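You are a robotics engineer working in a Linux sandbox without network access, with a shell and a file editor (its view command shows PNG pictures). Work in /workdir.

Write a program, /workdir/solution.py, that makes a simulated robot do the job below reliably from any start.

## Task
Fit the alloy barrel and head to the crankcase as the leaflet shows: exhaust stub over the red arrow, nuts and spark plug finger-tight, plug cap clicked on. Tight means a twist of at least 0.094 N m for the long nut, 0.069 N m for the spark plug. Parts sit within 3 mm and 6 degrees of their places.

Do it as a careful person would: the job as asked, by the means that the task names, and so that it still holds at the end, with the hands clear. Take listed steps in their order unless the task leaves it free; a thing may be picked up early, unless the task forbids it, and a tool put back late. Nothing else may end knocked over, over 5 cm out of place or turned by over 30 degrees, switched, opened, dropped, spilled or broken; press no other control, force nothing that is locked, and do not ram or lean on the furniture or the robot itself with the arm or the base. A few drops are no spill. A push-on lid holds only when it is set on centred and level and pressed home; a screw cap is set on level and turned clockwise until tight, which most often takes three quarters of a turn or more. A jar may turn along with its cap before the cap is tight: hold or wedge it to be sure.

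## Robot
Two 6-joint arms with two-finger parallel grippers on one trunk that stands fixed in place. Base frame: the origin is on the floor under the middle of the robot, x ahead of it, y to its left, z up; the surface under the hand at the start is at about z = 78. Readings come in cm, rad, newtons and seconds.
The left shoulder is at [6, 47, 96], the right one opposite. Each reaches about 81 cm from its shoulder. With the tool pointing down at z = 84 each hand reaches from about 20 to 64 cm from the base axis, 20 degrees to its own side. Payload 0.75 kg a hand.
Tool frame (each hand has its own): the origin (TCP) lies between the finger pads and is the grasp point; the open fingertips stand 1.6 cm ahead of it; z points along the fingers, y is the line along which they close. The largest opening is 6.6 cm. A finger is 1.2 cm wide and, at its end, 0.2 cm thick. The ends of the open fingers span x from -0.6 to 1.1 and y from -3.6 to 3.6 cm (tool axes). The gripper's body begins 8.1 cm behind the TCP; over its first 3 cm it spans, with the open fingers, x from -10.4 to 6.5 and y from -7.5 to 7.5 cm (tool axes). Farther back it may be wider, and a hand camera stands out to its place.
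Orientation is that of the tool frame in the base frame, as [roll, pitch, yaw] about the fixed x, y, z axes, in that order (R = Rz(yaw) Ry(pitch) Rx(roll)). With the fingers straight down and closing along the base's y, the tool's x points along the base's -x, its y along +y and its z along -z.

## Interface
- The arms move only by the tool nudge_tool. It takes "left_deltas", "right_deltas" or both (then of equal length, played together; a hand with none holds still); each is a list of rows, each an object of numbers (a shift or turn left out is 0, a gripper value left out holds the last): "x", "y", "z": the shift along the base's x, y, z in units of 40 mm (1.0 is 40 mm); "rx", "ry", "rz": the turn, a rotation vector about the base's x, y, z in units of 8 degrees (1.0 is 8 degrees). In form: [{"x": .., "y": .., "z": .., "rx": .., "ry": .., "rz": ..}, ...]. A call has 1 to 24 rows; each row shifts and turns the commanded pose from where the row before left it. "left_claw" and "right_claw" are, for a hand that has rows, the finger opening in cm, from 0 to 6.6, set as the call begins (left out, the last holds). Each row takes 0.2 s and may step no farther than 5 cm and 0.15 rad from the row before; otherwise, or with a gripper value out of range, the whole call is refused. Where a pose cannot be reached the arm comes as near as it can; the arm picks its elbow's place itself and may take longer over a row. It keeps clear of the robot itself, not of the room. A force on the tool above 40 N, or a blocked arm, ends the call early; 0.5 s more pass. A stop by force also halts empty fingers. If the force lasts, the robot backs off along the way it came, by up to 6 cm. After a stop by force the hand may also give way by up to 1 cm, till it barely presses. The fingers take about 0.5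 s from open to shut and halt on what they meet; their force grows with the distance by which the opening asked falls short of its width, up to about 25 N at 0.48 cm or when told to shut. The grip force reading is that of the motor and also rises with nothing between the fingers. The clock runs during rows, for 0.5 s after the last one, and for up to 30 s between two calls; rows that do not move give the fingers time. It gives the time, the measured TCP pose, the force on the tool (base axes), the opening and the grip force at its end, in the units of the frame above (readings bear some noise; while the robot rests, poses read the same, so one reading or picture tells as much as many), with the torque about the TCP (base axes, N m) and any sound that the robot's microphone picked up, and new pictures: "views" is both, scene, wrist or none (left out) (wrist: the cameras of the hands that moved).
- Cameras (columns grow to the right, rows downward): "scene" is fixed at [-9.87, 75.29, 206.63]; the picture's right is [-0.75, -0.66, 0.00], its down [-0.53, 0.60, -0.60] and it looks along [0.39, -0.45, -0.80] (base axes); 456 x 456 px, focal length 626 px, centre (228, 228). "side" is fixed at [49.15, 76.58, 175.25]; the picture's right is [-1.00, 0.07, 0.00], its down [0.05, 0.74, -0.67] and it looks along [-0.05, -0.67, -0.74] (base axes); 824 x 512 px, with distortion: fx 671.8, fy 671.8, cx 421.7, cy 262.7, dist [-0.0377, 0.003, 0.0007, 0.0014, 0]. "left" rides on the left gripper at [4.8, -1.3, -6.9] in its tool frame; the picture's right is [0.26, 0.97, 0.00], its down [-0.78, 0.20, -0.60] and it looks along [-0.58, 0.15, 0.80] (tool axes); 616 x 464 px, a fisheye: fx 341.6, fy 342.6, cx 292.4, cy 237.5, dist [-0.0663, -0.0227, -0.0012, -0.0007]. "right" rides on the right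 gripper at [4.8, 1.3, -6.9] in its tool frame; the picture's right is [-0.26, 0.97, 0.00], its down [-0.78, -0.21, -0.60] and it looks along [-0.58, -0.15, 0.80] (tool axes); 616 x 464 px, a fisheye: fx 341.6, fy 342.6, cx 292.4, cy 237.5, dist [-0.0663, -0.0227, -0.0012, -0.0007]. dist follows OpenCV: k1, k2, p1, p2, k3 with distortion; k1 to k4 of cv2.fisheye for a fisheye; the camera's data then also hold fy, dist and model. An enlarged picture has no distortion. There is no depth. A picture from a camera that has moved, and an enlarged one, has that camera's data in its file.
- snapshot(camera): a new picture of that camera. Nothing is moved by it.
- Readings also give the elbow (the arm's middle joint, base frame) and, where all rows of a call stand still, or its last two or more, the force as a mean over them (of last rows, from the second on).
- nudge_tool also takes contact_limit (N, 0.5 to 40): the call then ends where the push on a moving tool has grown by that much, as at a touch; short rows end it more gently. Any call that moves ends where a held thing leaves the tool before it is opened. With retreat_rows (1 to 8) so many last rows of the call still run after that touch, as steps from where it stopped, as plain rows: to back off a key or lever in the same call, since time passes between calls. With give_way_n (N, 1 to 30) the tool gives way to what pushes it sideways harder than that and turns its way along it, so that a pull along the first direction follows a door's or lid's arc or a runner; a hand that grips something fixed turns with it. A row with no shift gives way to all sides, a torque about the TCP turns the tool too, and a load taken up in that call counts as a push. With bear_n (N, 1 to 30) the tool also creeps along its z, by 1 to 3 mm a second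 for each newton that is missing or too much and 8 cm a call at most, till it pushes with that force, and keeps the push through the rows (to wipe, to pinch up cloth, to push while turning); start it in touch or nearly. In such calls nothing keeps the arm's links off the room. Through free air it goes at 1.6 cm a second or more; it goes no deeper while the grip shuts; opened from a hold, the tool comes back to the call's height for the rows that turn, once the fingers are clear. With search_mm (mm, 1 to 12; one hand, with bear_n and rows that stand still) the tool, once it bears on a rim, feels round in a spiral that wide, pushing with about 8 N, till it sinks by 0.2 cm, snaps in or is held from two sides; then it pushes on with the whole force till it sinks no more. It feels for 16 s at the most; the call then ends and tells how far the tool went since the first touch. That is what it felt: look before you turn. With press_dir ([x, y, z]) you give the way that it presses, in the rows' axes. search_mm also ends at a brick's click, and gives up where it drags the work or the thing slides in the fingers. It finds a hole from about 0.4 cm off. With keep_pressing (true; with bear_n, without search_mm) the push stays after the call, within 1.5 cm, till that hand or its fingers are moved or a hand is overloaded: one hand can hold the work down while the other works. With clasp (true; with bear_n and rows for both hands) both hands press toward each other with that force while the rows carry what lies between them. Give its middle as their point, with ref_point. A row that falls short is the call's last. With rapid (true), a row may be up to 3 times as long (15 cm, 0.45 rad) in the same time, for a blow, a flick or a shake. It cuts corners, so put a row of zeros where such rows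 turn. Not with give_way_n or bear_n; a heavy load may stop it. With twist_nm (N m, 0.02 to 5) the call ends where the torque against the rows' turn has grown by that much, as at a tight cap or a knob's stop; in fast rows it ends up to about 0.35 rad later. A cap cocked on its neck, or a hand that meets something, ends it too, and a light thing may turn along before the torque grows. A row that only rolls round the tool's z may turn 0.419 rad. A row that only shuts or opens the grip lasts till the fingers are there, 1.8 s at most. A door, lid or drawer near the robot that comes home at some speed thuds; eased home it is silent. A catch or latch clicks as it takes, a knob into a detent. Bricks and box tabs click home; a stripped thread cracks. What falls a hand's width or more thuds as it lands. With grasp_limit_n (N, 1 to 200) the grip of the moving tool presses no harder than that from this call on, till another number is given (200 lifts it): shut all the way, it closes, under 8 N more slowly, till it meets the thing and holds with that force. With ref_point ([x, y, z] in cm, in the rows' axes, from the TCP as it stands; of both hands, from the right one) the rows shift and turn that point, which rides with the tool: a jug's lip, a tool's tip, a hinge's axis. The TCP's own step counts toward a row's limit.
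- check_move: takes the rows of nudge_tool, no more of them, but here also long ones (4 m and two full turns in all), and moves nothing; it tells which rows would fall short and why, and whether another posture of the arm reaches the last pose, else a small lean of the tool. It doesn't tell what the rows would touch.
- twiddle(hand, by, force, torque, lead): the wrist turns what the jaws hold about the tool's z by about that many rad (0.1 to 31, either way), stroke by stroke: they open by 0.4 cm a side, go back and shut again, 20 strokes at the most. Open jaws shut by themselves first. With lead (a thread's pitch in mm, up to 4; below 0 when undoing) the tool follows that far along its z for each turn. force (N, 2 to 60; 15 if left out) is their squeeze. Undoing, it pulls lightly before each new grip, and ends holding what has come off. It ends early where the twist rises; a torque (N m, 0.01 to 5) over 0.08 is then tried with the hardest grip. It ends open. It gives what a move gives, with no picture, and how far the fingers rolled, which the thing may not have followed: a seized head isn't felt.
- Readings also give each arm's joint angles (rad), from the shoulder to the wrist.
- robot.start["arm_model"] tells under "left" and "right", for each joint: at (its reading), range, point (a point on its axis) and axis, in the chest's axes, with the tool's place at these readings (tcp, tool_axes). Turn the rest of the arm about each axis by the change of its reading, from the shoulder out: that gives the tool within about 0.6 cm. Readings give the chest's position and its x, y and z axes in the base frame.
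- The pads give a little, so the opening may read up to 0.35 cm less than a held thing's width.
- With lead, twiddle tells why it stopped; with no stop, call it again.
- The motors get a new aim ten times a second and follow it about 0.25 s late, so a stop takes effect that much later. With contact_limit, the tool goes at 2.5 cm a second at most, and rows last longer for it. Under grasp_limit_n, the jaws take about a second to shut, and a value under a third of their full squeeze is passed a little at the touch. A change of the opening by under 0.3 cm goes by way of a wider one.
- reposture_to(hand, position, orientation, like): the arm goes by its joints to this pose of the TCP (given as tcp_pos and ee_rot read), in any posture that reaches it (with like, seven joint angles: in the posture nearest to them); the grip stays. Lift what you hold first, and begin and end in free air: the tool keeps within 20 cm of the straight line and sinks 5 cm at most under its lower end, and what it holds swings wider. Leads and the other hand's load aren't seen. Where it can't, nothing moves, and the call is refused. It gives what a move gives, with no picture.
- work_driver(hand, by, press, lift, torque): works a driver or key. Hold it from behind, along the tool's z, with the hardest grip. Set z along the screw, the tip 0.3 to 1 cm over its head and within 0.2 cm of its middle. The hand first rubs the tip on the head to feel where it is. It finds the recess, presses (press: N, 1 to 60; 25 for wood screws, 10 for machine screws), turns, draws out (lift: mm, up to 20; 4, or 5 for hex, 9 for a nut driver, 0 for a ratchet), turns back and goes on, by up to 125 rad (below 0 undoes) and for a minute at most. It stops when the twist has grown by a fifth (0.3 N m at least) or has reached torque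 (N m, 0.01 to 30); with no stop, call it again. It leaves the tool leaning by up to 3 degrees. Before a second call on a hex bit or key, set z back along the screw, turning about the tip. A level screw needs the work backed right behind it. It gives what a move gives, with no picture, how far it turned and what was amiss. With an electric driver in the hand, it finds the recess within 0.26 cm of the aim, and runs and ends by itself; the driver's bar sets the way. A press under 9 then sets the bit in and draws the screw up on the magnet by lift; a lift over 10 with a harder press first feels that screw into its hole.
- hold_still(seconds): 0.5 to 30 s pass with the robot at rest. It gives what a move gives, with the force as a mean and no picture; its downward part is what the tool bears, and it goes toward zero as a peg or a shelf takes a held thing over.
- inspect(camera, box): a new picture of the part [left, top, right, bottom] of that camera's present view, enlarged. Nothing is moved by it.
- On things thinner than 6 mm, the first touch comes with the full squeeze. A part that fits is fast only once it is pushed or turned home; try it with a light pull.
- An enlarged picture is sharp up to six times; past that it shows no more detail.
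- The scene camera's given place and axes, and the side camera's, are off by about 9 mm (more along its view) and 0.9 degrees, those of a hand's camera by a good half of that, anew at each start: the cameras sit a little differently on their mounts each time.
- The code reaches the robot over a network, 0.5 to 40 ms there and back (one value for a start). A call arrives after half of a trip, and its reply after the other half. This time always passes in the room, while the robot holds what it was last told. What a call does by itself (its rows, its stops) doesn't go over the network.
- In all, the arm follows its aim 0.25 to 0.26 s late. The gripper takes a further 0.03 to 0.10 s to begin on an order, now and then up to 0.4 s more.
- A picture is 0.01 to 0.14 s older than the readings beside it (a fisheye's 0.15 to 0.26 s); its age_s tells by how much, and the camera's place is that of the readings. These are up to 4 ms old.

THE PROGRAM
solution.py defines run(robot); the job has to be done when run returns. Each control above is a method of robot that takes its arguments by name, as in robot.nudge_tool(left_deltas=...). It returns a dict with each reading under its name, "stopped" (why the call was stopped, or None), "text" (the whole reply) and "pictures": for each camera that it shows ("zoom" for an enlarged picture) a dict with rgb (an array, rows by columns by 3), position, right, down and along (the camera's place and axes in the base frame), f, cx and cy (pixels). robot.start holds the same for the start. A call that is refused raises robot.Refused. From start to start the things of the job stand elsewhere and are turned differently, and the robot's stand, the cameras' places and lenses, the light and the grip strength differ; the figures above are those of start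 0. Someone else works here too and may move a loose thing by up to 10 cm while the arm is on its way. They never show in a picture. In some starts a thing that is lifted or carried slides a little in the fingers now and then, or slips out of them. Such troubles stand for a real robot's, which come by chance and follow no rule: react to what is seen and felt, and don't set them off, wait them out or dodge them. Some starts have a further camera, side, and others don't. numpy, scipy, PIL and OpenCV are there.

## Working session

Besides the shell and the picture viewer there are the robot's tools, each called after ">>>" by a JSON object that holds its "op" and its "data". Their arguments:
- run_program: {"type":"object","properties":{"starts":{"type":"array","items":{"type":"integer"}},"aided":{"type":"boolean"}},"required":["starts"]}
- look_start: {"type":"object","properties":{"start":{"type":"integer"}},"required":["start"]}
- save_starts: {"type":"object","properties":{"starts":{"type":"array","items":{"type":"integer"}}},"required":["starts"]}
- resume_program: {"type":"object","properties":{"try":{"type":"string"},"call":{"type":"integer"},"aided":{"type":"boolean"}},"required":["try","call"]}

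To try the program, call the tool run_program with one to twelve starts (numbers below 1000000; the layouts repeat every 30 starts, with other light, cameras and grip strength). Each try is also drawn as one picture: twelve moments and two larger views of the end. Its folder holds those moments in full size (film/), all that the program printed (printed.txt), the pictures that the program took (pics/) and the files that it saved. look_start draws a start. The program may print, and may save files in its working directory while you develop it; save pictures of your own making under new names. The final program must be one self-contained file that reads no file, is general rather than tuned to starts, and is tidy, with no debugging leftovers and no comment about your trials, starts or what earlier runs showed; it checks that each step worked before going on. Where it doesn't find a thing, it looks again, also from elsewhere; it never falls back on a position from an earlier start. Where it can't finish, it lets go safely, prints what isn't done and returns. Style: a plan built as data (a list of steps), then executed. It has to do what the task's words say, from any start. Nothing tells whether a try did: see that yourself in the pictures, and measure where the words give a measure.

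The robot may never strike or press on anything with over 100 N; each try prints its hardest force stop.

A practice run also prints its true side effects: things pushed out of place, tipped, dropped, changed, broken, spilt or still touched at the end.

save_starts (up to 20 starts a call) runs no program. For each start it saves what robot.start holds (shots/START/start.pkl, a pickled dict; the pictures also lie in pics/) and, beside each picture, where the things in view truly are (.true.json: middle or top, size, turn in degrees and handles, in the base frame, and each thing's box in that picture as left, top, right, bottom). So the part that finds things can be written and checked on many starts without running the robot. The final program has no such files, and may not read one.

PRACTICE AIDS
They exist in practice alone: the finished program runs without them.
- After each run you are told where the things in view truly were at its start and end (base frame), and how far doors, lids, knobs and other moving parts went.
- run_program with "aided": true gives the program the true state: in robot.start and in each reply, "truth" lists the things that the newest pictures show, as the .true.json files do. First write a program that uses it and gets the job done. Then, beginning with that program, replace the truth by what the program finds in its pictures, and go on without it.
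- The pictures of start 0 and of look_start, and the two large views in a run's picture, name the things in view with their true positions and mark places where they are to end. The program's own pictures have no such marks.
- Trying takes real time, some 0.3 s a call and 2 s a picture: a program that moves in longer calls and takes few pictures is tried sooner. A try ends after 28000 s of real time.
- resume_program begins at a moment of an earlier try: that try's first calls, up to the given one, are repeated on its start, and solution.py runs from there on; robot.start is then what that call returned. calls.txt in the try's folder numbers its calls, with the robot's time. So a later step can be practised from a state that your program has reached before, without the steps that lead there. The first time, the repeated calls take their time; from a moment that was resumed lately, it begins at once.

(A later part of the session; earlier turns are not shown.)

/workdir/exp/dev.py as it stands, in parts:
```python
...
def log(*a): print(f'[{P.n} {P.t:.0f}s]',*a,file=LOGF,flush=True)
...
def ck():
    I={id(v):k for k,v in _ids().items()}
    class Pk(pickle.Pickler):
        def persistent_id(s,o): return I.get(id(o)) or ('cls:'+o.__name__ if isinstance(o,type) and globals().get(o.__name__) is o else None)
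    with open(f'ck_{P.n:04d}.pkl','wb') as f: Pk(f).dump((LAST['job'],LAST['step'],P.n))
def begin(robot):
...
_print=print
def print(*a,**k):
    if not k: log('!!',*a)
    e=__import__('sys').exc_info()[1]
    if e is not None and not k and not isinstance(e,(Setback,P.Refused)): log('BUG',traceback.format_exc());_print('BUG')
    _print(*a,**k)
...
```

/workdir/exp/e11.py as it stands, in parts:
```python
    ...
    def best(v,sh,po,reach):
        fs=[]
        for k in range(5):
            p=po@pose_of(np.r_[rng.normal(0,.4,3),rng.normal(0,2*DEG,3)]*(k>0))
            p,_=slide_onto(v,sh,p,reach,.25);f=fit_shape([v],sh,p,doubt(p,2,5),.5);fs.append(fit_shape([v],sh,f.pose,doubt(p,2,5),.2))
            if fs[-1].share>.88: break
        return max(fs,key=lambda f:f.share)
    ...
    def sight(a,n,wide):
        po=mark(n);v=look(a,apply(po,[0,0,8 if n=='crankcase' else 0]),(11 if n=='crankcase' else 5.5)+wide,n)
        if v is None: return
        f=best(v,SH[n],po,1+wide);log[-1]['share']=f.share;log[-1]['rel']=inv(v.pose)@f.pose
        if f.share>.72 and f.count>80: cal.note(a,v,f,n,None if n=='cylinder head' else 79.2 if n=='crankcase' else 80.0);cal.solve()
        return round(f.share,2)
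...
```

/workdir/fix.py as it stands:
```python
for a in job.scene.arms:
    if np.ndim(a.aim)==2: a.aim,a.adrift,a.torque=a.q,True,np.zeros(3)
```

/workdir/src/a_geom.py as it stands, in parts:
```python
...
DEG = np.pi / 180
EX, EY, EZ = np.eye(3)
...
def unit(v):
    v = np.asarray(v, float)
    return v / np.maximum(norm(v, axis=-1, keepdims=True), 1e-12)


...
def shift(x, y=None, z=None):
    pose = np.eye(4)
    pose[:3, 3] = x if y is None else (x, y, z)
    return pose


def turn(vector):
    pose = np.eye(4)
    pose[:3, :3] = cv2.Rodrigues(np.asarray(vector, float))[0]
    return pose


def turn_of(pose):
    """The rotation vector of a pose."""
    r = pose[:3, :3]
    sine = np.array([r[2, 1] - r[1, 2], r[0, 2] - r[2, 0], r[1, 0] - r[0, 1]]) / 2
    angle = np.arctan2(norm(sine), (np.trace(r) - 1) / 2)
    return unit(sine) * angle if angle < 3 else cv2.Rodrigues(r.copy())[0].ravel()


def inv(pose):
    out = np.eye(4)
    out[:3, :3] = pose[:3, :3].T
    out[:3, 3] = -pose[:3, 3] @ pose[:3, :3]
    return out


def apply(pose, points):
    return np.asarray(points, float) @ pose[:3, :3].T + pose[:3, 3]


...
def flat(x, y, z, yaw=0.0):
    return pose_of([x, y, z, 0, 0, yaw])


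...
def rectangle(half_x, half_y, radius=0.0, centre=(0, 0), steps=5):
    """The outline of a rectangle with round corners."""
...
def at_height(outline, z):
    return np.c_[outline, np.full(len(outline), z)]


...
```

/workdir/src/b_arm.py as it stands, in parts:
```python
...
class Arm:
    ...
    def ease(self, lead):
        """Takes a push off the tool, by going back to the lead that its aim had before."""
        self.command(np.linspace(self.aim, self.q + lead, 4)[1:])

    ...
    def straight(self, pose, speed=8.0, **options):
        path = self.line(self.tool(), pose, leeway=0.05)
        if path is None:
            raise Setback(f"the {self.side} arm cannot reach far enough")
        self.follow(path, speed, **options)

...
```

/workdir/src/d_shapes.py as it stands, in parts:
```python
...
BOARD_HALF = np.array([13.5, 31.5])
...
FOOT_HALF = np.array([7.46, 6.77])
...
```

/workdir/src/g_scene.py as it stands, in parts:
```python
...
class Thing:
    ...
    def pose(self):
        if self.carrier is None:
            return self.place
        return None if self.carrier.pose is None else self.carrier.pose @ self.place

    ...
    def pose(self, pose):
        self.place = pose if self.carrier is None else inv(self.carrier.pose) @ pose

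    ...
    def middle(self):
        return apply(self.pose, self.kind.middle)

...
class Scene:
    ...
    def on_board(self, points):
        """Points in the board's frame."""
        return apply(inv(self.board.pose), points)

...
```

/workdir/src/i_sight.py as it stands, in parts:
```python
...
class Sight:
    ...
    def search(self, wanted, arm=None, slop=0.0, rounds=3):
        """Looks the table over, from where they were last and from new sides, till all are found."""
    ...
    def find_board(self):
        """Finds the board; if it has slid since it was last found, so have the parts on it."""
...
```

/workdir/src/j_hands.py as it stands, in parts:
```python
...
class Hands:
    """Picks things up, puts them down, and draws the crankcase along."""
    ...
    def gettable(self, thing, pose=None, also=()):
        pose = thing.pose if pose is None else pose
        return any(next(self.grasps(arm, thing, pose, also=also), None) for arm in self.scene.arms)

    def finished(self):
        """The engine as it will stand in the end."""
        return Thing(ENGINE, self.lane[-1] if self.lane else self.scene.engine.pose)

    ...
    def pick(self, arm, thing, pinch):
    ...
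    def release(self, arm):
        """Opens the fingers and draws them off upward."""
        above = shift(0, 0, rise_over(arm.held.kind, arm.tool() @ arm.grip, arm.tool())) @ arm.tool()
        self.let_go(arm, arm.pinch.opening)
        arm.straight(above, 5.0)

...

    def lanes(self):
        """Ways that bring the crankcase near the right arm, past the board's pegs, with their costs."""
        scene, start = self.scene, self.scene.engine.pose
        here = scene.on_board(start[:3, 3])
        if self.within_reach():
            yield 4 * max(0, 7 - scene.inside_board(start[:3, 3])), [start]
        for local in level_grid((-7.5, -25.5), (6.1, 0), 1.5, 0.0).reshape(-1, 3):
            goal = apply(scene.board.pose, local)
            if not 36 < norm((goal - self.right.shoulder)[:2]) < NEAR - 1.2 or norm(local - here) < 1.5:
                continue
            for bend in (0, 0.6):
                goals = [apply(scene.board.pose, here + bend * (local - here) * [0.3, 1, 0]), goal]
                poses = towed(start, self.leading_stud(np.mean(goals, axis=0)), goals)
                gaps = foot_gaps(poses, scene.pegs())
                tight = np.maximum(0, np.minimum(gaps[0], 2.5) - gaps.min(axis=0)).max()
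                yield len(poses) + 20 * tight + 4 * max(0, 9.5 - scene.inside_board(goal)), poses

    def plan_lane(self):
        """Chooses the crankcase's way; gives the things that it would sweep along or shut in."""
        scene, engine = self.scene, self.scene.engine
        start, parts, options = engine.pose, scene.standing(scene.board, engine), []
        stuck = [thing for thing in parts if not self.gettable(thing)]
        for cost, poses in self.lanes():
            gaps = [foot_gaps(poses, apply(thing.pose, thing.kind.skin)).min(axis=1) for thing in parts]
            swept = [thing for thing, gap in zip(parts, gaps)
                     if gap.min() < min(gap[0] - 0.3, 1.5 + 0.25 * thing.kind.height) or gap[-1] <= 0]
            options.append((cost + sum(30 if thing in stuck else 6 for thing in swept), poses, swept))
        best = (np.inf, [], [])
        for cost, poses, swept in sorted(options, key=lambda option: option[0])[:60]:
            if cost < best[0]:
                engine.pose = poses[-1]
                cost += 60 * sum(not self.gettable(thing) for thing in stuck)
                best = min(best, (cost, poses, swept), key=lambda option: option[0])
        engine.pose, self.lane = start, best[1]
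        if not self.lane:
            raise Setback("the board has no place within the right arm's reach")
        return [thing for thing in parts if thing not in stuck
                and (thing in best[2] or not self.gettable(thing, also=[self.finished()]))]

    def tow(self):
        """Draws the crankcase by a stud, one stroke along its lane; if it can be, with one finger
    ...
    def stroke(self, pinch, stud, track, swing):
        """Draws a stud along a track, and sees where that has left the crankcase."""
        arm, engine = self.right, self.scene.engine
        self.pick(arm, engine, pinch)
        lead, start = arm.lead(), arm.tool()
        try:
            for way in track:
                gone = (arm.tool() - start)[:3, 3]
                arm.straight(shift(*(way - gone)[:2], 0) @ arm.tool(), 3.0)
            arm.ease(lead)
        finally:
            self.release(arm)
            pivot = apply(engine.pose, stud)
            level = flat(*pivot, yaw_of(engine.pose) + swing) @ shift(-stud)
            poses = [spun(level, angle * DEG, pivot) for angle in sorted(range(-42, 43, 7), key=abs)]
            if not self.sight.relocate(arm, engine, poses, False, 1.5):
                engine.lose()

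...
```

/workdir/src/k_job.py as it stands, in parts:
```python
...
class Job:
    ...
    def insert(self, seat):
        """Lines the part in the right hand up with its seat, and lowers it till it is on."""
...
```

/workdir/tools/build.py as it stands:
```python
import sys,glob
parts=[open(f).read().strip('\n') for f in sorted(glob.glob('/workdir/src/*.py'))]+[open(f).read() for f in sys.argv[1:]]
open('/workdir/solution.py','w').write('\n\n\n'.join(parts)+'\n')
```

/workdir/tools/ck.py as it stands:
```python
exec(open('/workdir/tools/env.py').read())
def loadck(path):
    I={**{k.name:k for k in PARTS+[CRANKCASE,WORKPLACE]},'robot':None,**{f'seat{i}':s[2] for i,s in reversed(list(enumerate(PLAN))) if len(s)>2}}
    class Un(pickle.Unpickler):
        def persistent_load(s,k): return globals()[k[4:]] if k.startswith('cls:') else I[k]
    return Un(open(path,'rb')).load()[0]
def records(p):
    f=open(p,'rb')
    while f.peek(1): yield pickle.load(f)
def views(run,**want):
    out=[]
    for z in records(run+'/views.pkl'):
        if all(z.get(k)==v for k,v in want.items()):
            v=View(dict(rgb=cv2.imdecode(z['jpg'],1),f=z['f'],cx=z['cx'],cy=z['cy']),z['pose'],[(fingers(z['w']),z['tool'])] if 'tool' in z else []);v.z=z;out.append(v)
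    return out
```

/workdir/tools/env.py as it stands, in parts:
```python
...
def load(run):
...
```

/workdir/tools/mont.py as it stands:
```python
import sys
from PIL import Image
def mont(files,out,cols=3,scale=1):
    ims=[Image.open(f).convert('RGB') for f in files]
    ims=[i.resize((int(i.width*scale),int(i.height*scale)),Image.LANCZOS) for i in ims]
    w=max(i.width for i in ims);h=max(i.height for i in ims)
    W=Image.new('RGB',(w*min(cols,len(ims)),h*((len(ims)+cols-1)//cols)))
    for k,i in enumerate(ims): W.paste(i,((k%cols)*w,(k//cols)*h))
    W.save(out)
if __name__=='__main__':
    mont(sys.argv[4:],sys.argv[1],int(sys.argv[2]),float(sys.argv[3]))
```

View /workdir/runs/047_start476/film.png

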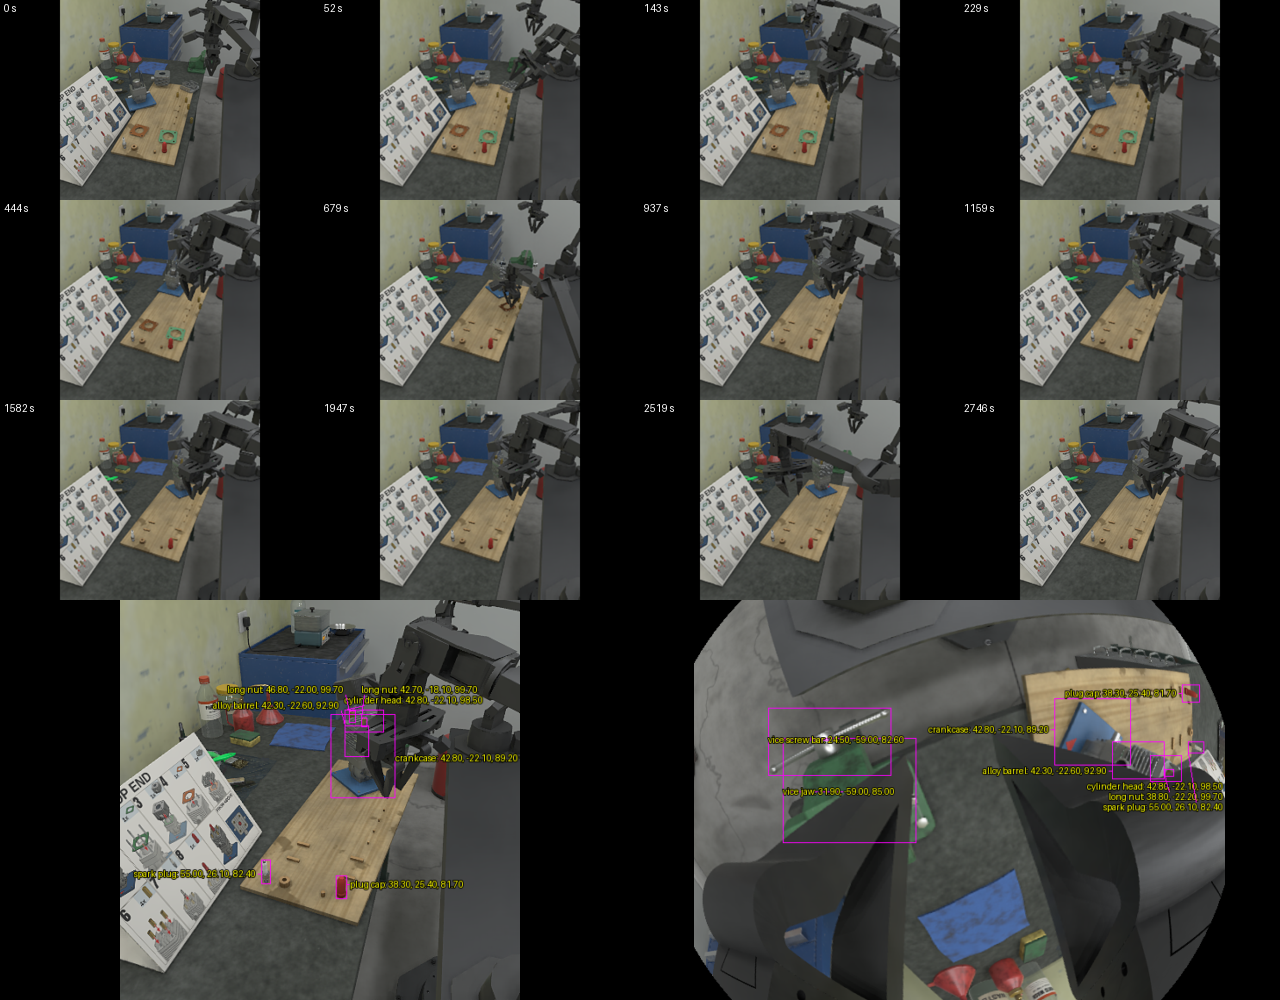

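```bash
cd /workdir && export OMP_NUM_THREADS=1 OPENBLAS_NUM_THREADS=1 && for f in runs/04[1567]_*/log.txt; do python3 - $f <<'E'
import sys,re,numpy as np
f=sys.argv[1];b=[re.search(r'BOARD \[([^\]]+)\] (\S+)',l) for l in open(f) if 'BOARD' in l]
b=[np.array(m[1].split()+[m[2]],float) for m in b]
if len(b)>1 and np.abs(b[-1]-b[0]).max()>0.5: print(f[5:17],int(f[14:17])%30,(b[-1]-b[0]).round(1))
E
done; cat > /tmp/a.py <<'E'
exec(open('/workdir/tools/ck.py').read())
for z in records('/workdir/runs/047_start476/views.pkl'):
    if 230<z['n']<370: print(z['n'],[(t['name'][:9],t['centre'][:2],t.get('yaw')) for t in z['truth']])
E
python3 /tmp/a.py; ls runs | grep "^04[2-4]"; ls exp
```

```text
047_start476 26 [-5.2 -3.8 -7. ]
235 [('crankcase', [63.5, -3.3], 34.0), ('base gask', [40.6, 20.1], -83.0), ('alloy bar', [43.4, -47.0], 14.0), ('copper he', [54.4, 19.7], -97.0), ('cylinder ', [53.4, -60.3], 75.0), ('long nut', [35.4, -4.0], 115.0), ('long nut', [32.3, 5.6], -62.0), ('long nut', [49.9, -36.3], 44.0), ('long nut', [37.6, -10.1], -148.0), ('spark plu', [56.8, 30.9], -14.0), ('plug cap', [40.3, 28.2], 76.0), ('rag', [70.7, -50.2], None), ('vice jaw', [31.9, -59.0], None), ('vice scre', [24.5, -59.0], None), ('engine pa', [48.6, 2.6], -89.0), ('sponge', [90.0, -40.0], None)]
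240 [('crankcase', [63.5, -3.3], 34.0), ('base gask', [40.6, 20.1], -83.0), ('alloy bar', [43.4, -47.0], 14.0), ('copper he', [54.4, 19.7], -97.0), ('cylinder ', [53.4, -60.3], 75.0), ('long nut', [35.4, -4.0], 115.0), ('long nut', [32.3, 5.6], -62.0), ('long nut', [49.9, -36.3], 44.0), ('long nut', [37.6, -10.1], -148.0), ('spark plu', [56.8, 30.9], -14.0), ('plug cap', [40.3, 28.2], 76.0), ('engine pa', [48.6, 2.6], -89.0), ('pale bris', [89.3, -12.4], 54.0), ('rusty fla', [86.8, -9.1], -152.0), ('cylinder ', [92.1, 3.6], -90.0), ('wash tub', [94.7, -12.8], -144.0)]
266 [('crankcase', [61.3, -12.3], 25.0), ('base gask', [40.6, 20.0], -84.0), ('alloy bar', [43.4, -47.0], 14.0), ('copper he', [54.4, 19.6], -98.0), ('cylinder ', [53.4, -60.3], 75.0), ('long nut', [35.3, -4.0], 114.0), ('long nut', [32.3, 5.6], -62.0), ('long nut', [49.9, -36.3], 44.0), ('long nut', [37.6, -10.1], -148.0), ('spark plu', [56.8, 30.8], -14.0), ('plug cap', [40.3, 28.1], 76.0), ('engine pa', [48.6, 2.6], -90.0), ('pale bris', [89.3, -12.4], 54.0), ('rusty fla', [86.8, -9.1], -152.0), ('dark bris', [91.5, -25.1], 163.0), ('wash tub', [94.7, -12.8], -144.0)]
269 [('crankcase', [61.3, -12.3], 25.0), ('base gask', [40.6, 20.0], -84.0), ('alloy bar', [43.4, -47.0], 14.0), ('copper he', [54.4, 19.6], -98.0), ('cylinder ', [53.4, -60.3], 75.0), ('long nut', [35.3, -4.0], 114.0), ('long nut', [32.3, 5.6], -62.0), ('long nut', [49.9, -36.3], 44.0), ('long nut', [37.6, -10.1], -148.0), ('spark plu', [56.8, 30.8], -14.0), ('plug cap', [40.3, 28.1], 76.0), ('engine pa', [48.6, 2.6], -90.0), ('pale bris', [89.3, -12.4], 54.0), ('rusty fla', [86.8, -9.1], -152.0), ('dark bris', [91.5, -25.1], 163.0), ('wash tub', [94.7, -12.8], -144.0)]
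297 [('crankcase', [54.9, -16.9], -1.0), ('base gask', [39.9, 20.0], -85.0), ('alloy bar', [43.4, -47.0], 14.0), ('copper he', [53.7, 19.1], -99.0), ('cylinder ', [53.4, -60.3], 75.0), ('long nut', [33.8, -3.9], 113.0), ('long nut', [32.3, 5.6], -62.0), ('long nut', [49.9, -36.3], 44.0), ('long nut', [35.8, -10.1], -150.0), ('spark plu', [56.4, 30.3], -16.0), ('plug cap', [39.8, 28.1], 74.0), ('engine pa', [47.2, 2.2], -91.0), ('rag', [70.7, -50.2], None), ('rusty fla', [86.8, -9.1], -152.0), ('pale bris', [89.3, -12.4], 54.0), ('dark bris', [91.5, -25.1], 163.0)]
301 [('crankcase', [54.9, -16.9], -1.0), ('base gask', [39.9, 20.0], -85.0), ('alloy bar', [43.4, -47.0], 14.0), ('copper he', [53.7, 19.1], -99.0), ('cylinder ', [53.4, -60.3], 75.0), ('long nut', [33.8, -3.9], 113.0), ('long nut', [32.3, 5.6], -62.0), ('long nut', [49.9, -36.3], 44.0), ('long nut', [35.8, -10.1], -150.0), ('spark plu', [56.4, 30.3], -16.0), ('plug cap', [39.8, 28.1], 74.0), ('engine pa', [47.2, 2.2], -91.0), ('rag', [70.7, -50.2], None), ('pale bris', [89.3, -12.4], 54.0), ('rusty fla', [86.8, -9.1], -152.0), ('dark bris', [91.5, -25.1], 163.0)]
329 [('crankcase', [48.0, -21.8], -12.0), ('base gask', [37.7, 17.3], -91.0), ('alloy bar', [43.4, -47.0], 14.0), ('copper he', [51.3, 15.3], -104.0), ('cylinder ', [53.4, -60.3], 75.0), ('long nut', [29.4, -6.0], 107.0), ('long nut', [43.2, 39.7], -164.0), ('long nut', [49.9, -36.3], 44.0), ('long nut', [30.9, -12.3], -155.0), ('spark plu', [55.0, 26.1], -21.0), ('plug cap', [38.3, 25.4], 69.0), ('engine pa', [43.3, -1.1], -96.0), ('vice jaw', [31.9, -59.0], None), ('rag', [70.7, -50.2], None), ('vice scre', [24.5, -59.0], None)]
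332 [('crankcase', [48.0, -21.8], -12.0), ('base gask', [37.7, 17.3], -91.0), ('alloy bar', [43.4, -47.0], 14.0), ('copper he', [51.3, 15.3], -104.0), ('cylinder ', [53.4, -60.3], 75.0), ('long nut', [29.4, -6.0], 107.0), ('long nut', [43.2, 39.7], -164.0), ('long nut', [49.9, -36.3], 44.0), ('long nut', [30.9, -12.3], -155.0), ('spark plu', [55.0, 26.1], -21.0), ('plug cap', [38.3, 25.4], 69.0), ('engine pa', [43.3, -1.1], -96.0), ('vice jaw', [31.9, -59.0], None), ('rag', [70.7, -50.2], None)]
356 [('crankcase', [42.9, -22.1], -44.0), ('base gask', [37.7, 17.3], -91.0), ('alloy bar', [43.4, -47.0], 14.0), ('copper he', [51.3, 15.3], -104.0), ('cylinder ', [53.4, -60.3], 75.0), ('long nut', [29.4, -6.0], 107.0), ('long nut', [43.2, 39.7], -164.0), ('long nut', [49.9, -36.3], 44.0), ('long nut', [30.8, -12.3], -155.0), ('spark plu', [55.0, 26.1], -21.0), ('plug cap', [38.3, 25.4], 69.0), ('engine pa', [43.3, -1.1], -96.0), ('vice jaw', [31.9, -59.0], None), ('vice scre', [24.5, -59.0], None)]
042_start418
043_start418
044_start414
base0.py
bps.pkl
bviews.pkl
c1.py
c2.py
c3.py
d1.py
d10.py
d11.py
d12.py
d2.py
d3.py
d4.py
d5.py
d6.py
d9.py
dev.py
dims2.py
e10.py
e11.py
e20.py
e8.py
e9.py
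fsets.pkl
k1.py
k2.py
k3.py
k4.py
k5.py
k6.py
k7.py
k8.py
p1.py
p2.py
p3.py
p4.py
p5.py
q1.py
q10.py
q11.py
q2.py
q20.py
q21.py
q22.py
q23.py
q3.py
q4.py
q5.py
q6.py
q7.py
q8.py
q9.py
r1.py
r2.py
r3.py
r4.py
r5.py
r6.py
r7.py
r8.py
t1.py
t2.py
t20.py
t21.py
t3.py
ut.py
v1.py
v2.py
v3.py
v4.py
v5.py
v6.py
v7.py
v8.py
v9.py
```

```bash
cd /workdir && cat > exp/t30.py <<'E'
ATTEMPTS=3
def state(arm):
    P.inspect(camera='scene',box=[0,0,456,456])
    g=lambda n:[(t['centre'],t['yaw'],t.get('tilt')) for t in P.truth if n in t['name']]
    return g('crankcase'),g('board')
def stroke(self, pinch, stud, track, swing):
    arm, engine = self.right, self.scene.engine
    pinch=pinch._replace(pose=shift(0,0,UP)@pinch.pose,grip=pinch.grip@shift(0,0,-UP))
    self.pick(arm, engine, pinch)
    lead, start = arm.lead(), arm.tool()
    _print('behind',round(abs(start[:3,1]@unit(track[-1])),2),arm.force,arm.reply['right_grip_force'])
    for k,way in enumerate(track):
        gone = (arm.tool() - start)[:3, 3]
        tool=shift(*(way - gone)[:2], 0) @ arm.tool()
        if k==1:
            c=apply(tool,EZ*0.6);tool=shift(0,0,LIFT)@shift(c)@turn(np.cross(EZ,unit(track[-1]*[1,1,0]))*TILT*DEG)@shift(-c)@tool
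        arm.straight(tool, 3.0)
        _print(k,(arm.tool() - start)[:3, 3].round(1),(turn_of(arm.tool()@inv(start))/DEG).round(),arm.force.round(),arm.opening,*state(arm))
    arm.ease(lead);self.release(arm)
Hands.stroke=stroke
def run(robot):
    job,step=begin(robot)
    job.sight.find_board()
    job.hands.plan_lane();job.hands.tow()
E
echo "UP=0;LIFT=0;TILT=0" > exp/par.py; echo /workdir/runs/047_start476/ck_0297.pkl > resume.txt; ls fix.py; python3 tools/build.py exp/dev.py exp/par.py exp/t30.py
```

```text
fix.py
```

>>> {"op": "resume_program", "data": {"try": "047_start476", "call": 297, "aided": true}}

```text
start 476: the program ran to its end; ended at 437 s after 45 calls; force stops 0; side effects: te nut on the floor; picture: runs/048_start476/film.png
truly, at the start (base frame, cm): crankcase middle [63.5, -3.3, 89.0], turned 34.0 degrees; base gasket middle [40.6, 20.1, 80.1], turned -83.0 degrees; alloy barrel middle [56.5, -25.9, 83.2], turned 100.0 degrees; copper head gasket middle [54.4, 19.7, 80.0], turned -97.0 degrees; cylinder head middle [38.2, -26.0, 80.7], turned 64.0 degrees; long nut middle [35.4, -4.0, 80.7], turned 115.0 degrees; long nut middle [32.3, 5.6, 79.5], turned -62.0 degrees; long nut middle [43.4, -14.1, 80.7], turned 85.0 degrees; long nut middle [37.6, -10.1, 80.7], turned -148.0 degrees; spark plug middle [56.8, 30.9, 82.4], turned -14.0 degrees; plug cap middle [40.3, 28.2, 81.7], turned 76.0 degrees; engine parts board middle [48.6, 2.6, 79.3], turned -89.0 degrees
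truly, at the end (base frame, cm): crankcase middle [47.3, -20.4, 89.2], turned -28.0 degrees; base gasket middle [38.7, 19.6, 80.1], turned -88.0 degrees; alloy barrel middle [43.4, -47.0, 82.1], turned 14.0 degrees; copper head gasket middle [52.4, 18.1, 80.0], turned -102.0 degrees; cylinder head middle [53.4, -60.3, 79.5], turned 75.0 degrees; long nut middle [31.4, -4.0, 80.7], turned 110.0 degrees; long nut middle [25.7, 8.2, 0.6], turned -110.0 degrees; long nut middle [49.9, -36.3, 79.5], turned 44.0 degrees; long nut middle [33.1, -10.2, 80.7], turned -153.0 degrees; spark plug middle [55.7, 29.1, 82.4], turned -19.0 degrees; plug cap middle [39.0, 27.8, 81.7], turned 71.0 degrees; engine parts board middle [45.1, 1.5, 79.3], turned -94.0 degrees
truly, parts that move: vice jaw slides from 0 (shut) to 80 (open) mm: 0 at the start, 0 to 0 on the way, 0 at the end; vice screw bar turns from 0 (shut) to 200 (open) degrees: 0 at the start, 0 to 0 on the way, 0 at the end
behind 0.97 [-0.76 -0.86  4.61] 32.7
0 [-0.4 -0.1  0. ] [ 0. -1. -1.] [22.  9. -3.] 0.54 [([54.7, -16.9, 89.2], -1.0, 0)] [([47.2, 2.2, 79.3], -91.0, 0)]
1 [-2.1 -0.7  0. ] [-0. -1. -1.] [18.  8. -3.] 0.54 [([53.0, -17.6, 89.1], -3.0, 1)] [([45.9, 1.8, 79.3], -93.0, 0)]
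2 [-2.6 -0.9  0. ] [ 0. -1. -1.] [20.  8. -4.] 0.53 [([52.5, -17.8, 89.1], -3.0, 1)] [([45.6, 1.7, 79.3], -93.0, 0)]
3 [-3.7 -1.2  0.1] [ 0. -1. -1.] [20.  7. -3.] 0.53 [([51.4, -18.2, 89.2], -5.0, 0)] [([45.1, 1.5, 79.3], -94.0, 0)]
4 [-4.6 -1.6  0.1] [ 0. -1. -1.] [21.  5. -4.] 0.53 [([50.8, -18.7, 89.2], -8.0, 0)] [([45.1, 1.5, 79.3], -94.0, 0)]
5 [-5.6 -1.9  0.1] [ 0. -1. -2.] [18.  3. -3.] 0.52 [([49.9, -19.3, 89.2], -13.0, 0)] [([45.1, 1.5, 79.3], -94.0, 0)]
6 [-6.4 -2.1  0.1] [-0. -1. -3.] [18.  1. -4.] 0.53 [([49.2, -19.8, 89.2], -17.0, 0)] [([45.1, 1.5, 79.3], -94.0, 0)]
7 [-7.5 -2.2  0.1] [-0. -1. -3.] [16. -1. -3.] 0.53 [([48.2, -20.1, 89.2], -22.0, 0)] [([45.1, 1.5, 79.3], -94.0, 0)]
8 [-8.7 -2.1  0.1] [-1. -1. -4.] [18. -2. -2.] 0.53 [([47.3, -20.4, 89.2], -28.0, 0)] [([45.1, 1.5, 79.3], -94.0, 0)]
```

```bash
cd /workdir && cat fix.py; echo "UP=0;LIFT=0.2;TILT=6" > exp/par.py; python3 tools/build.py exp/dev.py exp/par.py exp/t30.py
```

```text
for a in job.scene.arms:
    if np.ndim(a.aim)==2: a.aim,a.adrift,a.torque=a.q,True,np.zeros(3)
```

>>> {"op": "resume_program", "data": {"try": "047_start476", "call": 297, "aided": true}}

```text
start 476: the program ran to its end; ended at 438 s after 46 calls; force stops 0; side effects: none; picture: runs/049_start476/film.png
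truly, at the start (base frame, cm): crankcase middle [63.5, -3.3, 89.0], turned 34.0 degrees; base gasket middle [40.6, 20.1, 80.1], turned -83.0 degrees; alloy barrel middle [56.5, -25.9, 83.2], turned 100.0 degrees; copper head gasket middle [54.4, 19.7, 80.0], turned -97.0 degrees; cylinder head middle [38.2, -26.0, 80.7], turned 64.0 degrees; long nut middle [35.4, -4.0, 80.7], turned 115.0 degrees; long nut middle [32.3, 5.6, 79.5], turned -62.0 degrees; long nut middle [43.4, -14.1, 80.7], turned 85.0 degrees; long nut middle [37.6, -10.1, 80.7], turned -148.0 degrees; spark plug middle [56.8, 30.9, 82.4], turned -14.0 degrees; plug cap middle [40.3, 28.2, 81.7], turned 76.0 degrees; engine parts board middle [48.6, 2.6, 79.3], turned -89.0 degrees
truly, at the end (base frame, cm): crankcase middle [47.4, -21.5, 89.2], turned -46.0 degrees; base gasket middle [39.8, 19.9, 80.1], turned -86.0 degrees; alloy barrel middle [43.4, -47.0, 82.1], turned 14.0 degrees; copper head gasket middle [53.6, 19.1, 80.0], turned -99.0 degrees; cylinder head middle [53.4, -60.3, 79.5], turned 75.0 degrees; long nut middle [33.7, -3.9, 80.7], turned 112.0 degrees; long nut middle [32.3, 5.6, 79.5], turned -62.0 degrees; long nut middle [49.9, -36.3, 79.5], turned 44.0 degrees; long nut middle [35.7, -10.1, 80.7], turned -150.0 degrees; spark plug middle [56.4, 30.2, 82.4], turned -16.0 degrees; plug cap middle [39.8, 28.1, 81.7], turned 74.0 degrees; engine parts board middle [47.1, 2.2, 79.3], turned -91.0 degrees
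behind 0.98 [1.73 0.4  2.72] 33.1
0 [-0.3 -0.   0.1] [ 0. -1. -0.] [23. 10. -2.] 0.53 [([54.6, -16.9, 89.2], -1.0, 0)] [([47.2, 2.2, 79.3], -91.0, 0)]
1 [-2.  -0.9  0.1] [ 2. -6. -2.] [19.  8. -3.] 0.59 [([53.4, -18.2, 89.3], -9.0, 1)] [([47.2, 2.2, 79.3], -91.0, 0)]
2 [-2.8 -0.8  0.4] [ 2. -6. -1.] [20.  7. -4.] 0.49 [([52.8, -18.1, 89.7], -10.0, 4)] [([47.2, 2.2, 79.3], -91.0, 0)]
3 [-3.6 -1.5  0.1] [ 1. -6. -2.] [19.  6. -4.] 0.59 [([52.2, -19.2, 89.3], -18.0, 0)] [([47.2, 2.2, 79.3], -91.0, 0)]
4 [-4.7 -1.1  0.5] [ 2. -7. -2.] [20.  6. -2.] 0.53 [([51.2, -18.9, 89.9], -18.0, 6)] [([47.2, 2.2, 79.3], -91.0, 0)]
5 [-5.8 -1.9  0.1] [ 1. -6. -3.] [18.  4. -3.] 0.62 [([50.2, -20.3, 89.2], -30.0, 0)] [([47.2, 2.2, 79.3], -91.0, 0)]
6 [-6.4 -2.   0.1] [ 1. -6. -4.] [18.  2. -4.] 0.62 [([49.6, -20.6, 89.2], -33.0, 0)] [([47.2, 2.2, 79.3], -91.0, 0)]
7 [-7.6 -2.1  0.1] [ 1. -6. -4.] [19.  2. -4.] 0.62 [([48.5, -21.2, 89.2], -40.0, 0)] [([47.1, 2.2, 79.3], -91.0, 0)]
8 [-8.7 -2.   0.1] [ 1. -6. -4.] [18. -1. -3.] 0.62 [([47.4, -21.5, 89.2], -46.0, 0)] [([47.1, 2.2, 79.3], -91.0, 0)]
```

```bash
cd /workdir && rm fix.py && python3 - <<'E'
import sys
sys.path.insert(0,'tools'); from sub import *
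sub('j','''    def lanes(self):''','''    def overhangs(self):
        corners = apply(self.scene.engine.pose, at_height(rectangle(*FOOT_HALF), 0))
        return min(map(self.scene.inside_board, corners)) < 0

    def lanes(self):''')
sub('j','''        """Chooses the crankcase's way; gives the things that it would sweep along or shut in."""''',
'''        """Chooses the crankcase's way; gives the things that it would sweep along or shut in, and those
        that the board would push off the table if a foot of the crankcase caught on its rim."""''')
sub('j','''        return [thing for thing in parts if thing not in stuck
                and (thing in best[2] or not self.gettable(thing, also=[self.finished()]))]
''','''        exposed = [thing for thing in parts if self.overhangs() and len(self.lane) > 1
                   and scene.on_board(thing.middle())[0] < -BOARD_HALF[0]]
        return [thing for thing in parts if thing not in stuck
                and (thing in best[2] + exposed or not self.gettable(thing, also=[self.finished()]))]
''')
sub('j','''        """Draws a stud along a track, and sees where that has left the crankcase."""
        arm, engine = self.right, self.scene.engine
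        self.pick(arm, engine, pinch)
        lead, start = arm.lead(), arm.tool()
        try:
''','''        """Draws a stud along a track, and sees where that has left the crankcase. One that overhangs
        the board is tipped forward, which lifts its hind feet over the rim."""
        arm, engine = self.right, self.scene.engine
        self.pick(arm, engine, pinch)
        try:
            if self.overhangs():
                pads, ahead = apply(arm.tool(), 0.6 * EZ), unit(EZ + 0.06 * unit(track[-1] * [1, 1, 0]))
                arm.straight(shift(pads) @ turn(np.cross(engine.pose[:3, 2], ahead)) @ shift(-pads) @ arm.tool())
            lead, start = arm.lead(), arm.tool()
''')
E
grep -n "def shift" -A8 src/a_geom.py; cat > /tmp/a.py <<'E'
exec(open('/workdir/tools/env.py').read())
for n in range(30):
    T=json.load(open(glob.glob(f'/workdir/shots/{n}/pics/*scene.true.json')[0]))
    T=T if isinstance(T,list) else T.get('things',T)
    c=[t for t in T if t['name']=='crankcase'][0];b=[t for t in T if 'board' in t['name']]
    if not b: print(n,'?');continue
    b=b[0];B=flat(*b['centre'][:2],79.2,(b['yaw']+90)*DEG);E=flat(*c['centre'][:2],79.2,c['yaw']*DEG)
    loc=apply(inv(B)@E,at_height(rectangle(*FOOT_HALF),0));print(n,(BOARD_HALF-np.abs(loc[:,:2])).min().round(1),end='; ')
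E
python3 /tmp/a.py
```

```text
31:def shift(x, y=None, z=None):
32-    pose = np.eye(4)
33-    pose[:3, 3] = x if y is None else (x, y, z)
34-    return pose
35-
36-
37-def turn(vector):
38-    pose = np.eye(4)
39-    pose[:3, :3] = cv2.Rodrigues(np.asarray(vector, float))[0]
0 1.7; 1 -2.1; 2 -6.0; 3 1.7; 4 -2.6; 5 1.7; 6 -5.9; 7 1.7; 8 1.7; 9 1.6; 10 1.7; 11 1.7; 12 1.7; 13 1.7; 14 -9.3; 15 1.4; 16 1.7; 17 1.7; 18 1.7; 19 1.7; 20 1.7; 21 1.7; 22 2.2; 23 1.7; 24 -10.9; 25 1.7; 26 -11.3; 27 1.7; 28 1.7; 29 1.7; 
```

```bash
cd /workdir && sed -i 's/return min(map(self.scene.inside_board, corners)) < 0$/return min(map(self.scene.inside_board, corners)) < -0.7/' src/j_hands.py && for r in 451 469 483 500; do echo == $r; grep -B6 -A12 "Setback in 'tighten" runs/047_start$r/log.txt | grep "roll\|Setback\|STEP\|twist_nm" | sed -E 's/ +/ /g' | cut -c1-100; done
```

```text
== 451
[1069 1484s] roll -1.10>-1.05 lag 4 Mz 0.03/0.01 w 2.42 tip 21.17
[1072 1488s] roll -1.05>-0.52 STOP lag 5 Mz 0.02/0.05 w 1.23 tip 21.21
[1073 1491s] roll -0.52>0.18 lag 1 Mz 0.05/0.0 w 1.41 tip 21.37
[1074 1493s] nudge_tool {'twist_nm': 0.2, 'rapid': False} stopped in row 7 (right hand): the held th
[1074 1493s] !! Setback in 'tighten a long nut': the right arm was stopped in row 7 (right hand): th
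[1096 1521s] roll -1.10>-1.05 lag 5 Mz -0.01/0.01 w 2.43 tip 21.64
[1099 1525s] roll -1.05>-0.39 lag 29 Mz -0.04/0.22 w 1.31 tip 21.19
[1100 1527s] roll -0.39>0.33 lag 3 Mz 0.22/-0.01 w 1.31 tip 21.2
[1101 1529s] roll 0.33>1.01 lag 18 Mz -0.01/0.04 w 1.42 tip 21.23
== 469
[1157 1558s] roll -1.05>-0.36 lag 8 Mz -0.04/0.06 w 1.25 tip 21.25
[1159 1560s] roll -0.36>-0.25 STOP lag 11 Mz 0.06/-0.05 w 1.25 tip 21.27
[1160 1563s] roll -0.25>0.44 lag 6 Mz -0.05/-0.02 w 1.43 tip 21.51
[1161 1565s] nudge_tool {'twist_nm': 0.22, 'rapid': False} stopped in row 7 (right hand): the held t
[1161 1565s] !! Setback in 'tighten a long nut': the right arm was stopped in row 7 (right hand): th
[1183 1593s] roll -1.05>-0.36 lag 0 Mz 0.04/-0.05 w 1.25 tip 21.19
[1184 1596s] roll -0.36>0.31 lag 14 Mz -0.05/0.06 w 1.39 tip 21.23
[1186 1599s] roll 0.31>0.89 STOP lag 15 Mz 0.06/0.16 w 1.28 tip 21.28
== 483
[1188 1635s] roll -1.17>-1.06 lag 6 Mz 0.02/0.02 w 2.43 tip 21.08
[1191 1639s] roll -1.06>-0.37 lag 9 Mz -0.05/0.09 w 1.42 tip 21.44
[1193 1642s] roll -0.37>0.20 STOP lag 9 Mz 0.09/0.14 w 1.26 tip 21.52
[1194 1645s] nudge_tool {'twist_nm': 0.07, 'rapid': False} stopped in row 7 (right hand): the held t
[1194 1645s] !! Setback in 'tighten a long nut': the right arm was stopped in row 7 (right hand): th
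[1195 1646s] !! Setback in 'tighten a long nut': the right arm was stopped in row 1 (right hand): th
[1213 1670s] roll -1.17>-1.06 lag 6 Mz -0.01/-0.01 w 2.41 tip 21.22
[1215 1673s] roll -1.05>-0.37 lag 12 Mz -0.04/0.1 w 1.41 tip 21.26
[1217 1676s] roll -0.37>0.20 STOP lag 12 Mz 0.1/0.13 w 1.26 tip 21.33
[1218 1679s] roll 0.20>0.90 lag -2 Mz 0.13/0.02 w 1.36 tip 21.51
== 500
[1035 1392s] roll -1.09>-1.05 lag 0 Mz 0.05/0.01 w 2.41 tip 21.28
[1038 1396s] roll -1.05>-1.02 STOP lag 4 Mz 0.08/0.07 w 1.32 tip 21.29
[1039 1398s] roll -1.02>-0.32 lag -8 Mz 0.07/-0.07 w 1.3 tip 21.48
[1040 1400s] nudge_tool {'twist_nm': 0.25, 'rapid': False} stopped in row 7 (right hand): the held t
[1040 1400s] !! Setback in 'tighten a long nut': the right arm was stopped in row 7 (right hand): th
[1059 1426s] roll -1.10>-1.05 lag 4 Mz 0.03/0.03 w 2.38 tip 21.15
[1061 1430s] roll -1.05>-0.36 lag 1 Mz 0.01/-0.07 w 1.31 tip 21.19
[1062 1432s] roll -0.36>0.32 lag 12 Mz -0.07/0.08 w 1.38 tip 21.22
[1064 1435s] roll 0.32>0.96 STOP lag 13 Mz 0.08/0.11 w 1.29 tip 21.28
```

```bash
cd /workdir && grep -B3 -A3 "Setback.*engine is not" runs/047_start460/log.txt runs/047_start492/log.txt | sed -E 's/ +/ /g; s/^runs[^[]*//' | cut -c1-160
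```

```text
[424 551s] INSERT alloy barrel
[427 558s] grip r alloy barrel m0.86 n176 d [-0.02 0.03 -0.01] [-0.3 0.2 0.1] [ 48.21 -30.53 104.95] y-80.3 t0.4 | true [47.6, -30.9, 104.9] y-80.0 t0 z[100.9, 
[428 558s] refit r crankcase m0.93 n35 BAD d [-0.02 -0.07 0.07] [ 0. 0. -0.] [ 48.58 -30.56 89.38] y-80.2 t0.6 | true [48.4, -30.7, 89.2] y-80.0 t0 z[79.2, 99.3
[428 558s] !! Setback in 'fit the barrel': the engine is not where it was
[428 558s] RECOVER
[433 565s] grip r alloy barrel m0.79 n154 d [-0.01 -0.02 0.02] [ 0.3 -0. 0.2] [ 37.36 -60.17 85.23] y-105.0 t0.4 | true [36.4, -60.1, 85.1] y-104.0 t1 z[81.0, 8
[434 568s] settle True 0 [ 0.03 -0.01 0.37] [-0.2 -0.5 -0.2]
--
[468 602s] INSERT alloy barrel
[471 608s] grip r alloy barrel m0.85 n173 d [ 0.01 -0. -0.03] [-0.2 0.3 0. ] [ 48.32 -30.6 104.68] y-80.0 t0.6 | true [47.7, -31.0, 104.6] y-79.0 t1 z[100.5, 10
[472 608s] refit r crankcase m0.92 n28 BAD d [0.04 0.05 0.05] [ 0. 0. -0.] [ 48.67 -30.56 89.21] y-80.2 t0.0 | true [48.4, -30.7, 89.2] y-80.0 t0 z[79.2, 99.3] 
[472 608s] !! Setback in 'fit the barrel': the engine is not where it was
[472 608s] RECOVER
[477 618s] grip r alloy barrel m0.78 n151 d [ 0.02 -0.02 0. ] [ 0.3 -0. 0.1] [ 37.48 -60.09 84.96] y-105.2 t0.6 | true [36.6, -60.0, 84.8] y-105.0 t0 z[80.8, 88
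[478 621s] settle True 0 [-0.04 -0.11 0.36] [-0.2 -0.2 0.1]
--
[509 653s] INSERT alloy barrel
[512 660s] grip r alloy barrel m0.86 n177 d [-0.03 0.08 -0.01] [-0.5 0.5 -0.1] [ 48.35 -30.72 104.43] y-80.2 t0.9 | true [47.7, -31.1, 104.4] y-80.0 t1 z[100.2,
[513 660s] refit r crankcase m0.93 n35 BAD d [0.08 0.07 0.07] [ 0. 0. -0.] [ 48.66 -30.54 89.23] y-80.1 t0.0 | true [48.4, -30.7, 89.2] y-80.0 t0 z[79.2, 99.3] 
[513 660s] !! Setback in 'fit the barrel': the engine is not where it was
[513 660s] RECOVER
[518 668s] grip r alloy barrel m0.74 n145 d [-0.01 -0.04 0.03] [ 0.4 -0.2 0.2] [ 37.47 -60.08 85.29] y-105.2 t0.6 | true [36.5, -60.0, 85.1] y-105.0 t0 z[81.1, 
[519 671s] settle True 0 [ 0.15 -0.05 0.2 ] [-0.2 -0.1 0.1]
--
[991 1392s] roll -0.43>-0.34 STOP lag 7 Mz -0.01/-0.04 w 1.21 tip 21.55
[993 1395s] STEP 17 tighten a long nut cpu 70
[997 1398s] refit r crankcase m0.42 n317 BAD d [ 0.08 -0.01 0.06] [ 0.1 -0.5 0.4] [ 48.17 -29.6 89.15] y-90.9 t0.2 | true [48.3, -29.5, 89.2] y-91.0 t0 z[79.2, 
[997 1398s] !! Setback in 'tighten a long nut': the engine is not where it was
[997 1398s] RECOVER
[1002 1404s] refit r crankcase m0.77 n950 d [-0.02 -0.02 0.02] [ 0. -0.2 -0.3] [ 48.06 -29.6 89.11] y-91.7 t0.2 | true [48.3, -29.5, 89.2] y-91.0 t0 z[79.2, 99.
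[1005 1411s] refit r crankcase m0.43 n332 d [ 0.07 0.06 -0.01] [0.5 0. 0.7] [ 48.14 -29.54 89.15] y-91.0 t0.5 | true [48.3, -29.5, 89.2] y-91.0 t0 z[79.2, 99.3]
```

```bash
cd /workdir && python3 tools/mont.py /tmp/a.png 2 1 runs/047_start492/o_0997.jpg runs/047_start460/o_0472.jpg; python3 - <<'E'
import re,glob,numpy as np
for f in sorted(glob.glob('/workdir/runs/04[567]_*/log.txt')):
    step=0;m_=[]
    for l in open(f):
        if ' STEP ' in l: step=int(l.split('STEP ')[1].split()[0])
        m=re.search(r'refit r crankcase m([-\d.]+) n(\d+)',l)
        if m and step>=7: m_.append(float(m[1]))
    if m_: print(f[14:17],min(m_),np.median(m_).round(2),end=' | ')
E
```

```text
045 0.51 0.68 | 045 0.52 0.68 | 045 0.41 0.65 | 045 0.52 0.66 | 045 0.33 0.62 | 045 0.5 0.62 | 045 0.47 0.73 | 045 0.5 0.66 | 045 0.53 0.69 | 045 0.42 0.64 | 045 0.49 0.7 | 045 0.58 0.72 | 046 0.6 0.72 | 046 0.47 0.74 | 046 0.4 0.61 | 046 0.48 0.74 | 046 0.43 0.7 | 046 0.43 0.72 | 046 0.49 0.68 | 046 0.48 0.72 | 046 0.38 0.69 | 047 0.53 0.7 | 047 0.5 0.69 | 047 0.34 0.64 | 047 0.36 0.7 | 047 0.71 0.82 | 047 0.44 0.68 | 047 0.42 0.69 | 047 0.4 0.69 | 047 0.37 0.69 | 047 0.39 0.66 | 047 0.48 0.74 | 047 0.57 0.74 | 
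```

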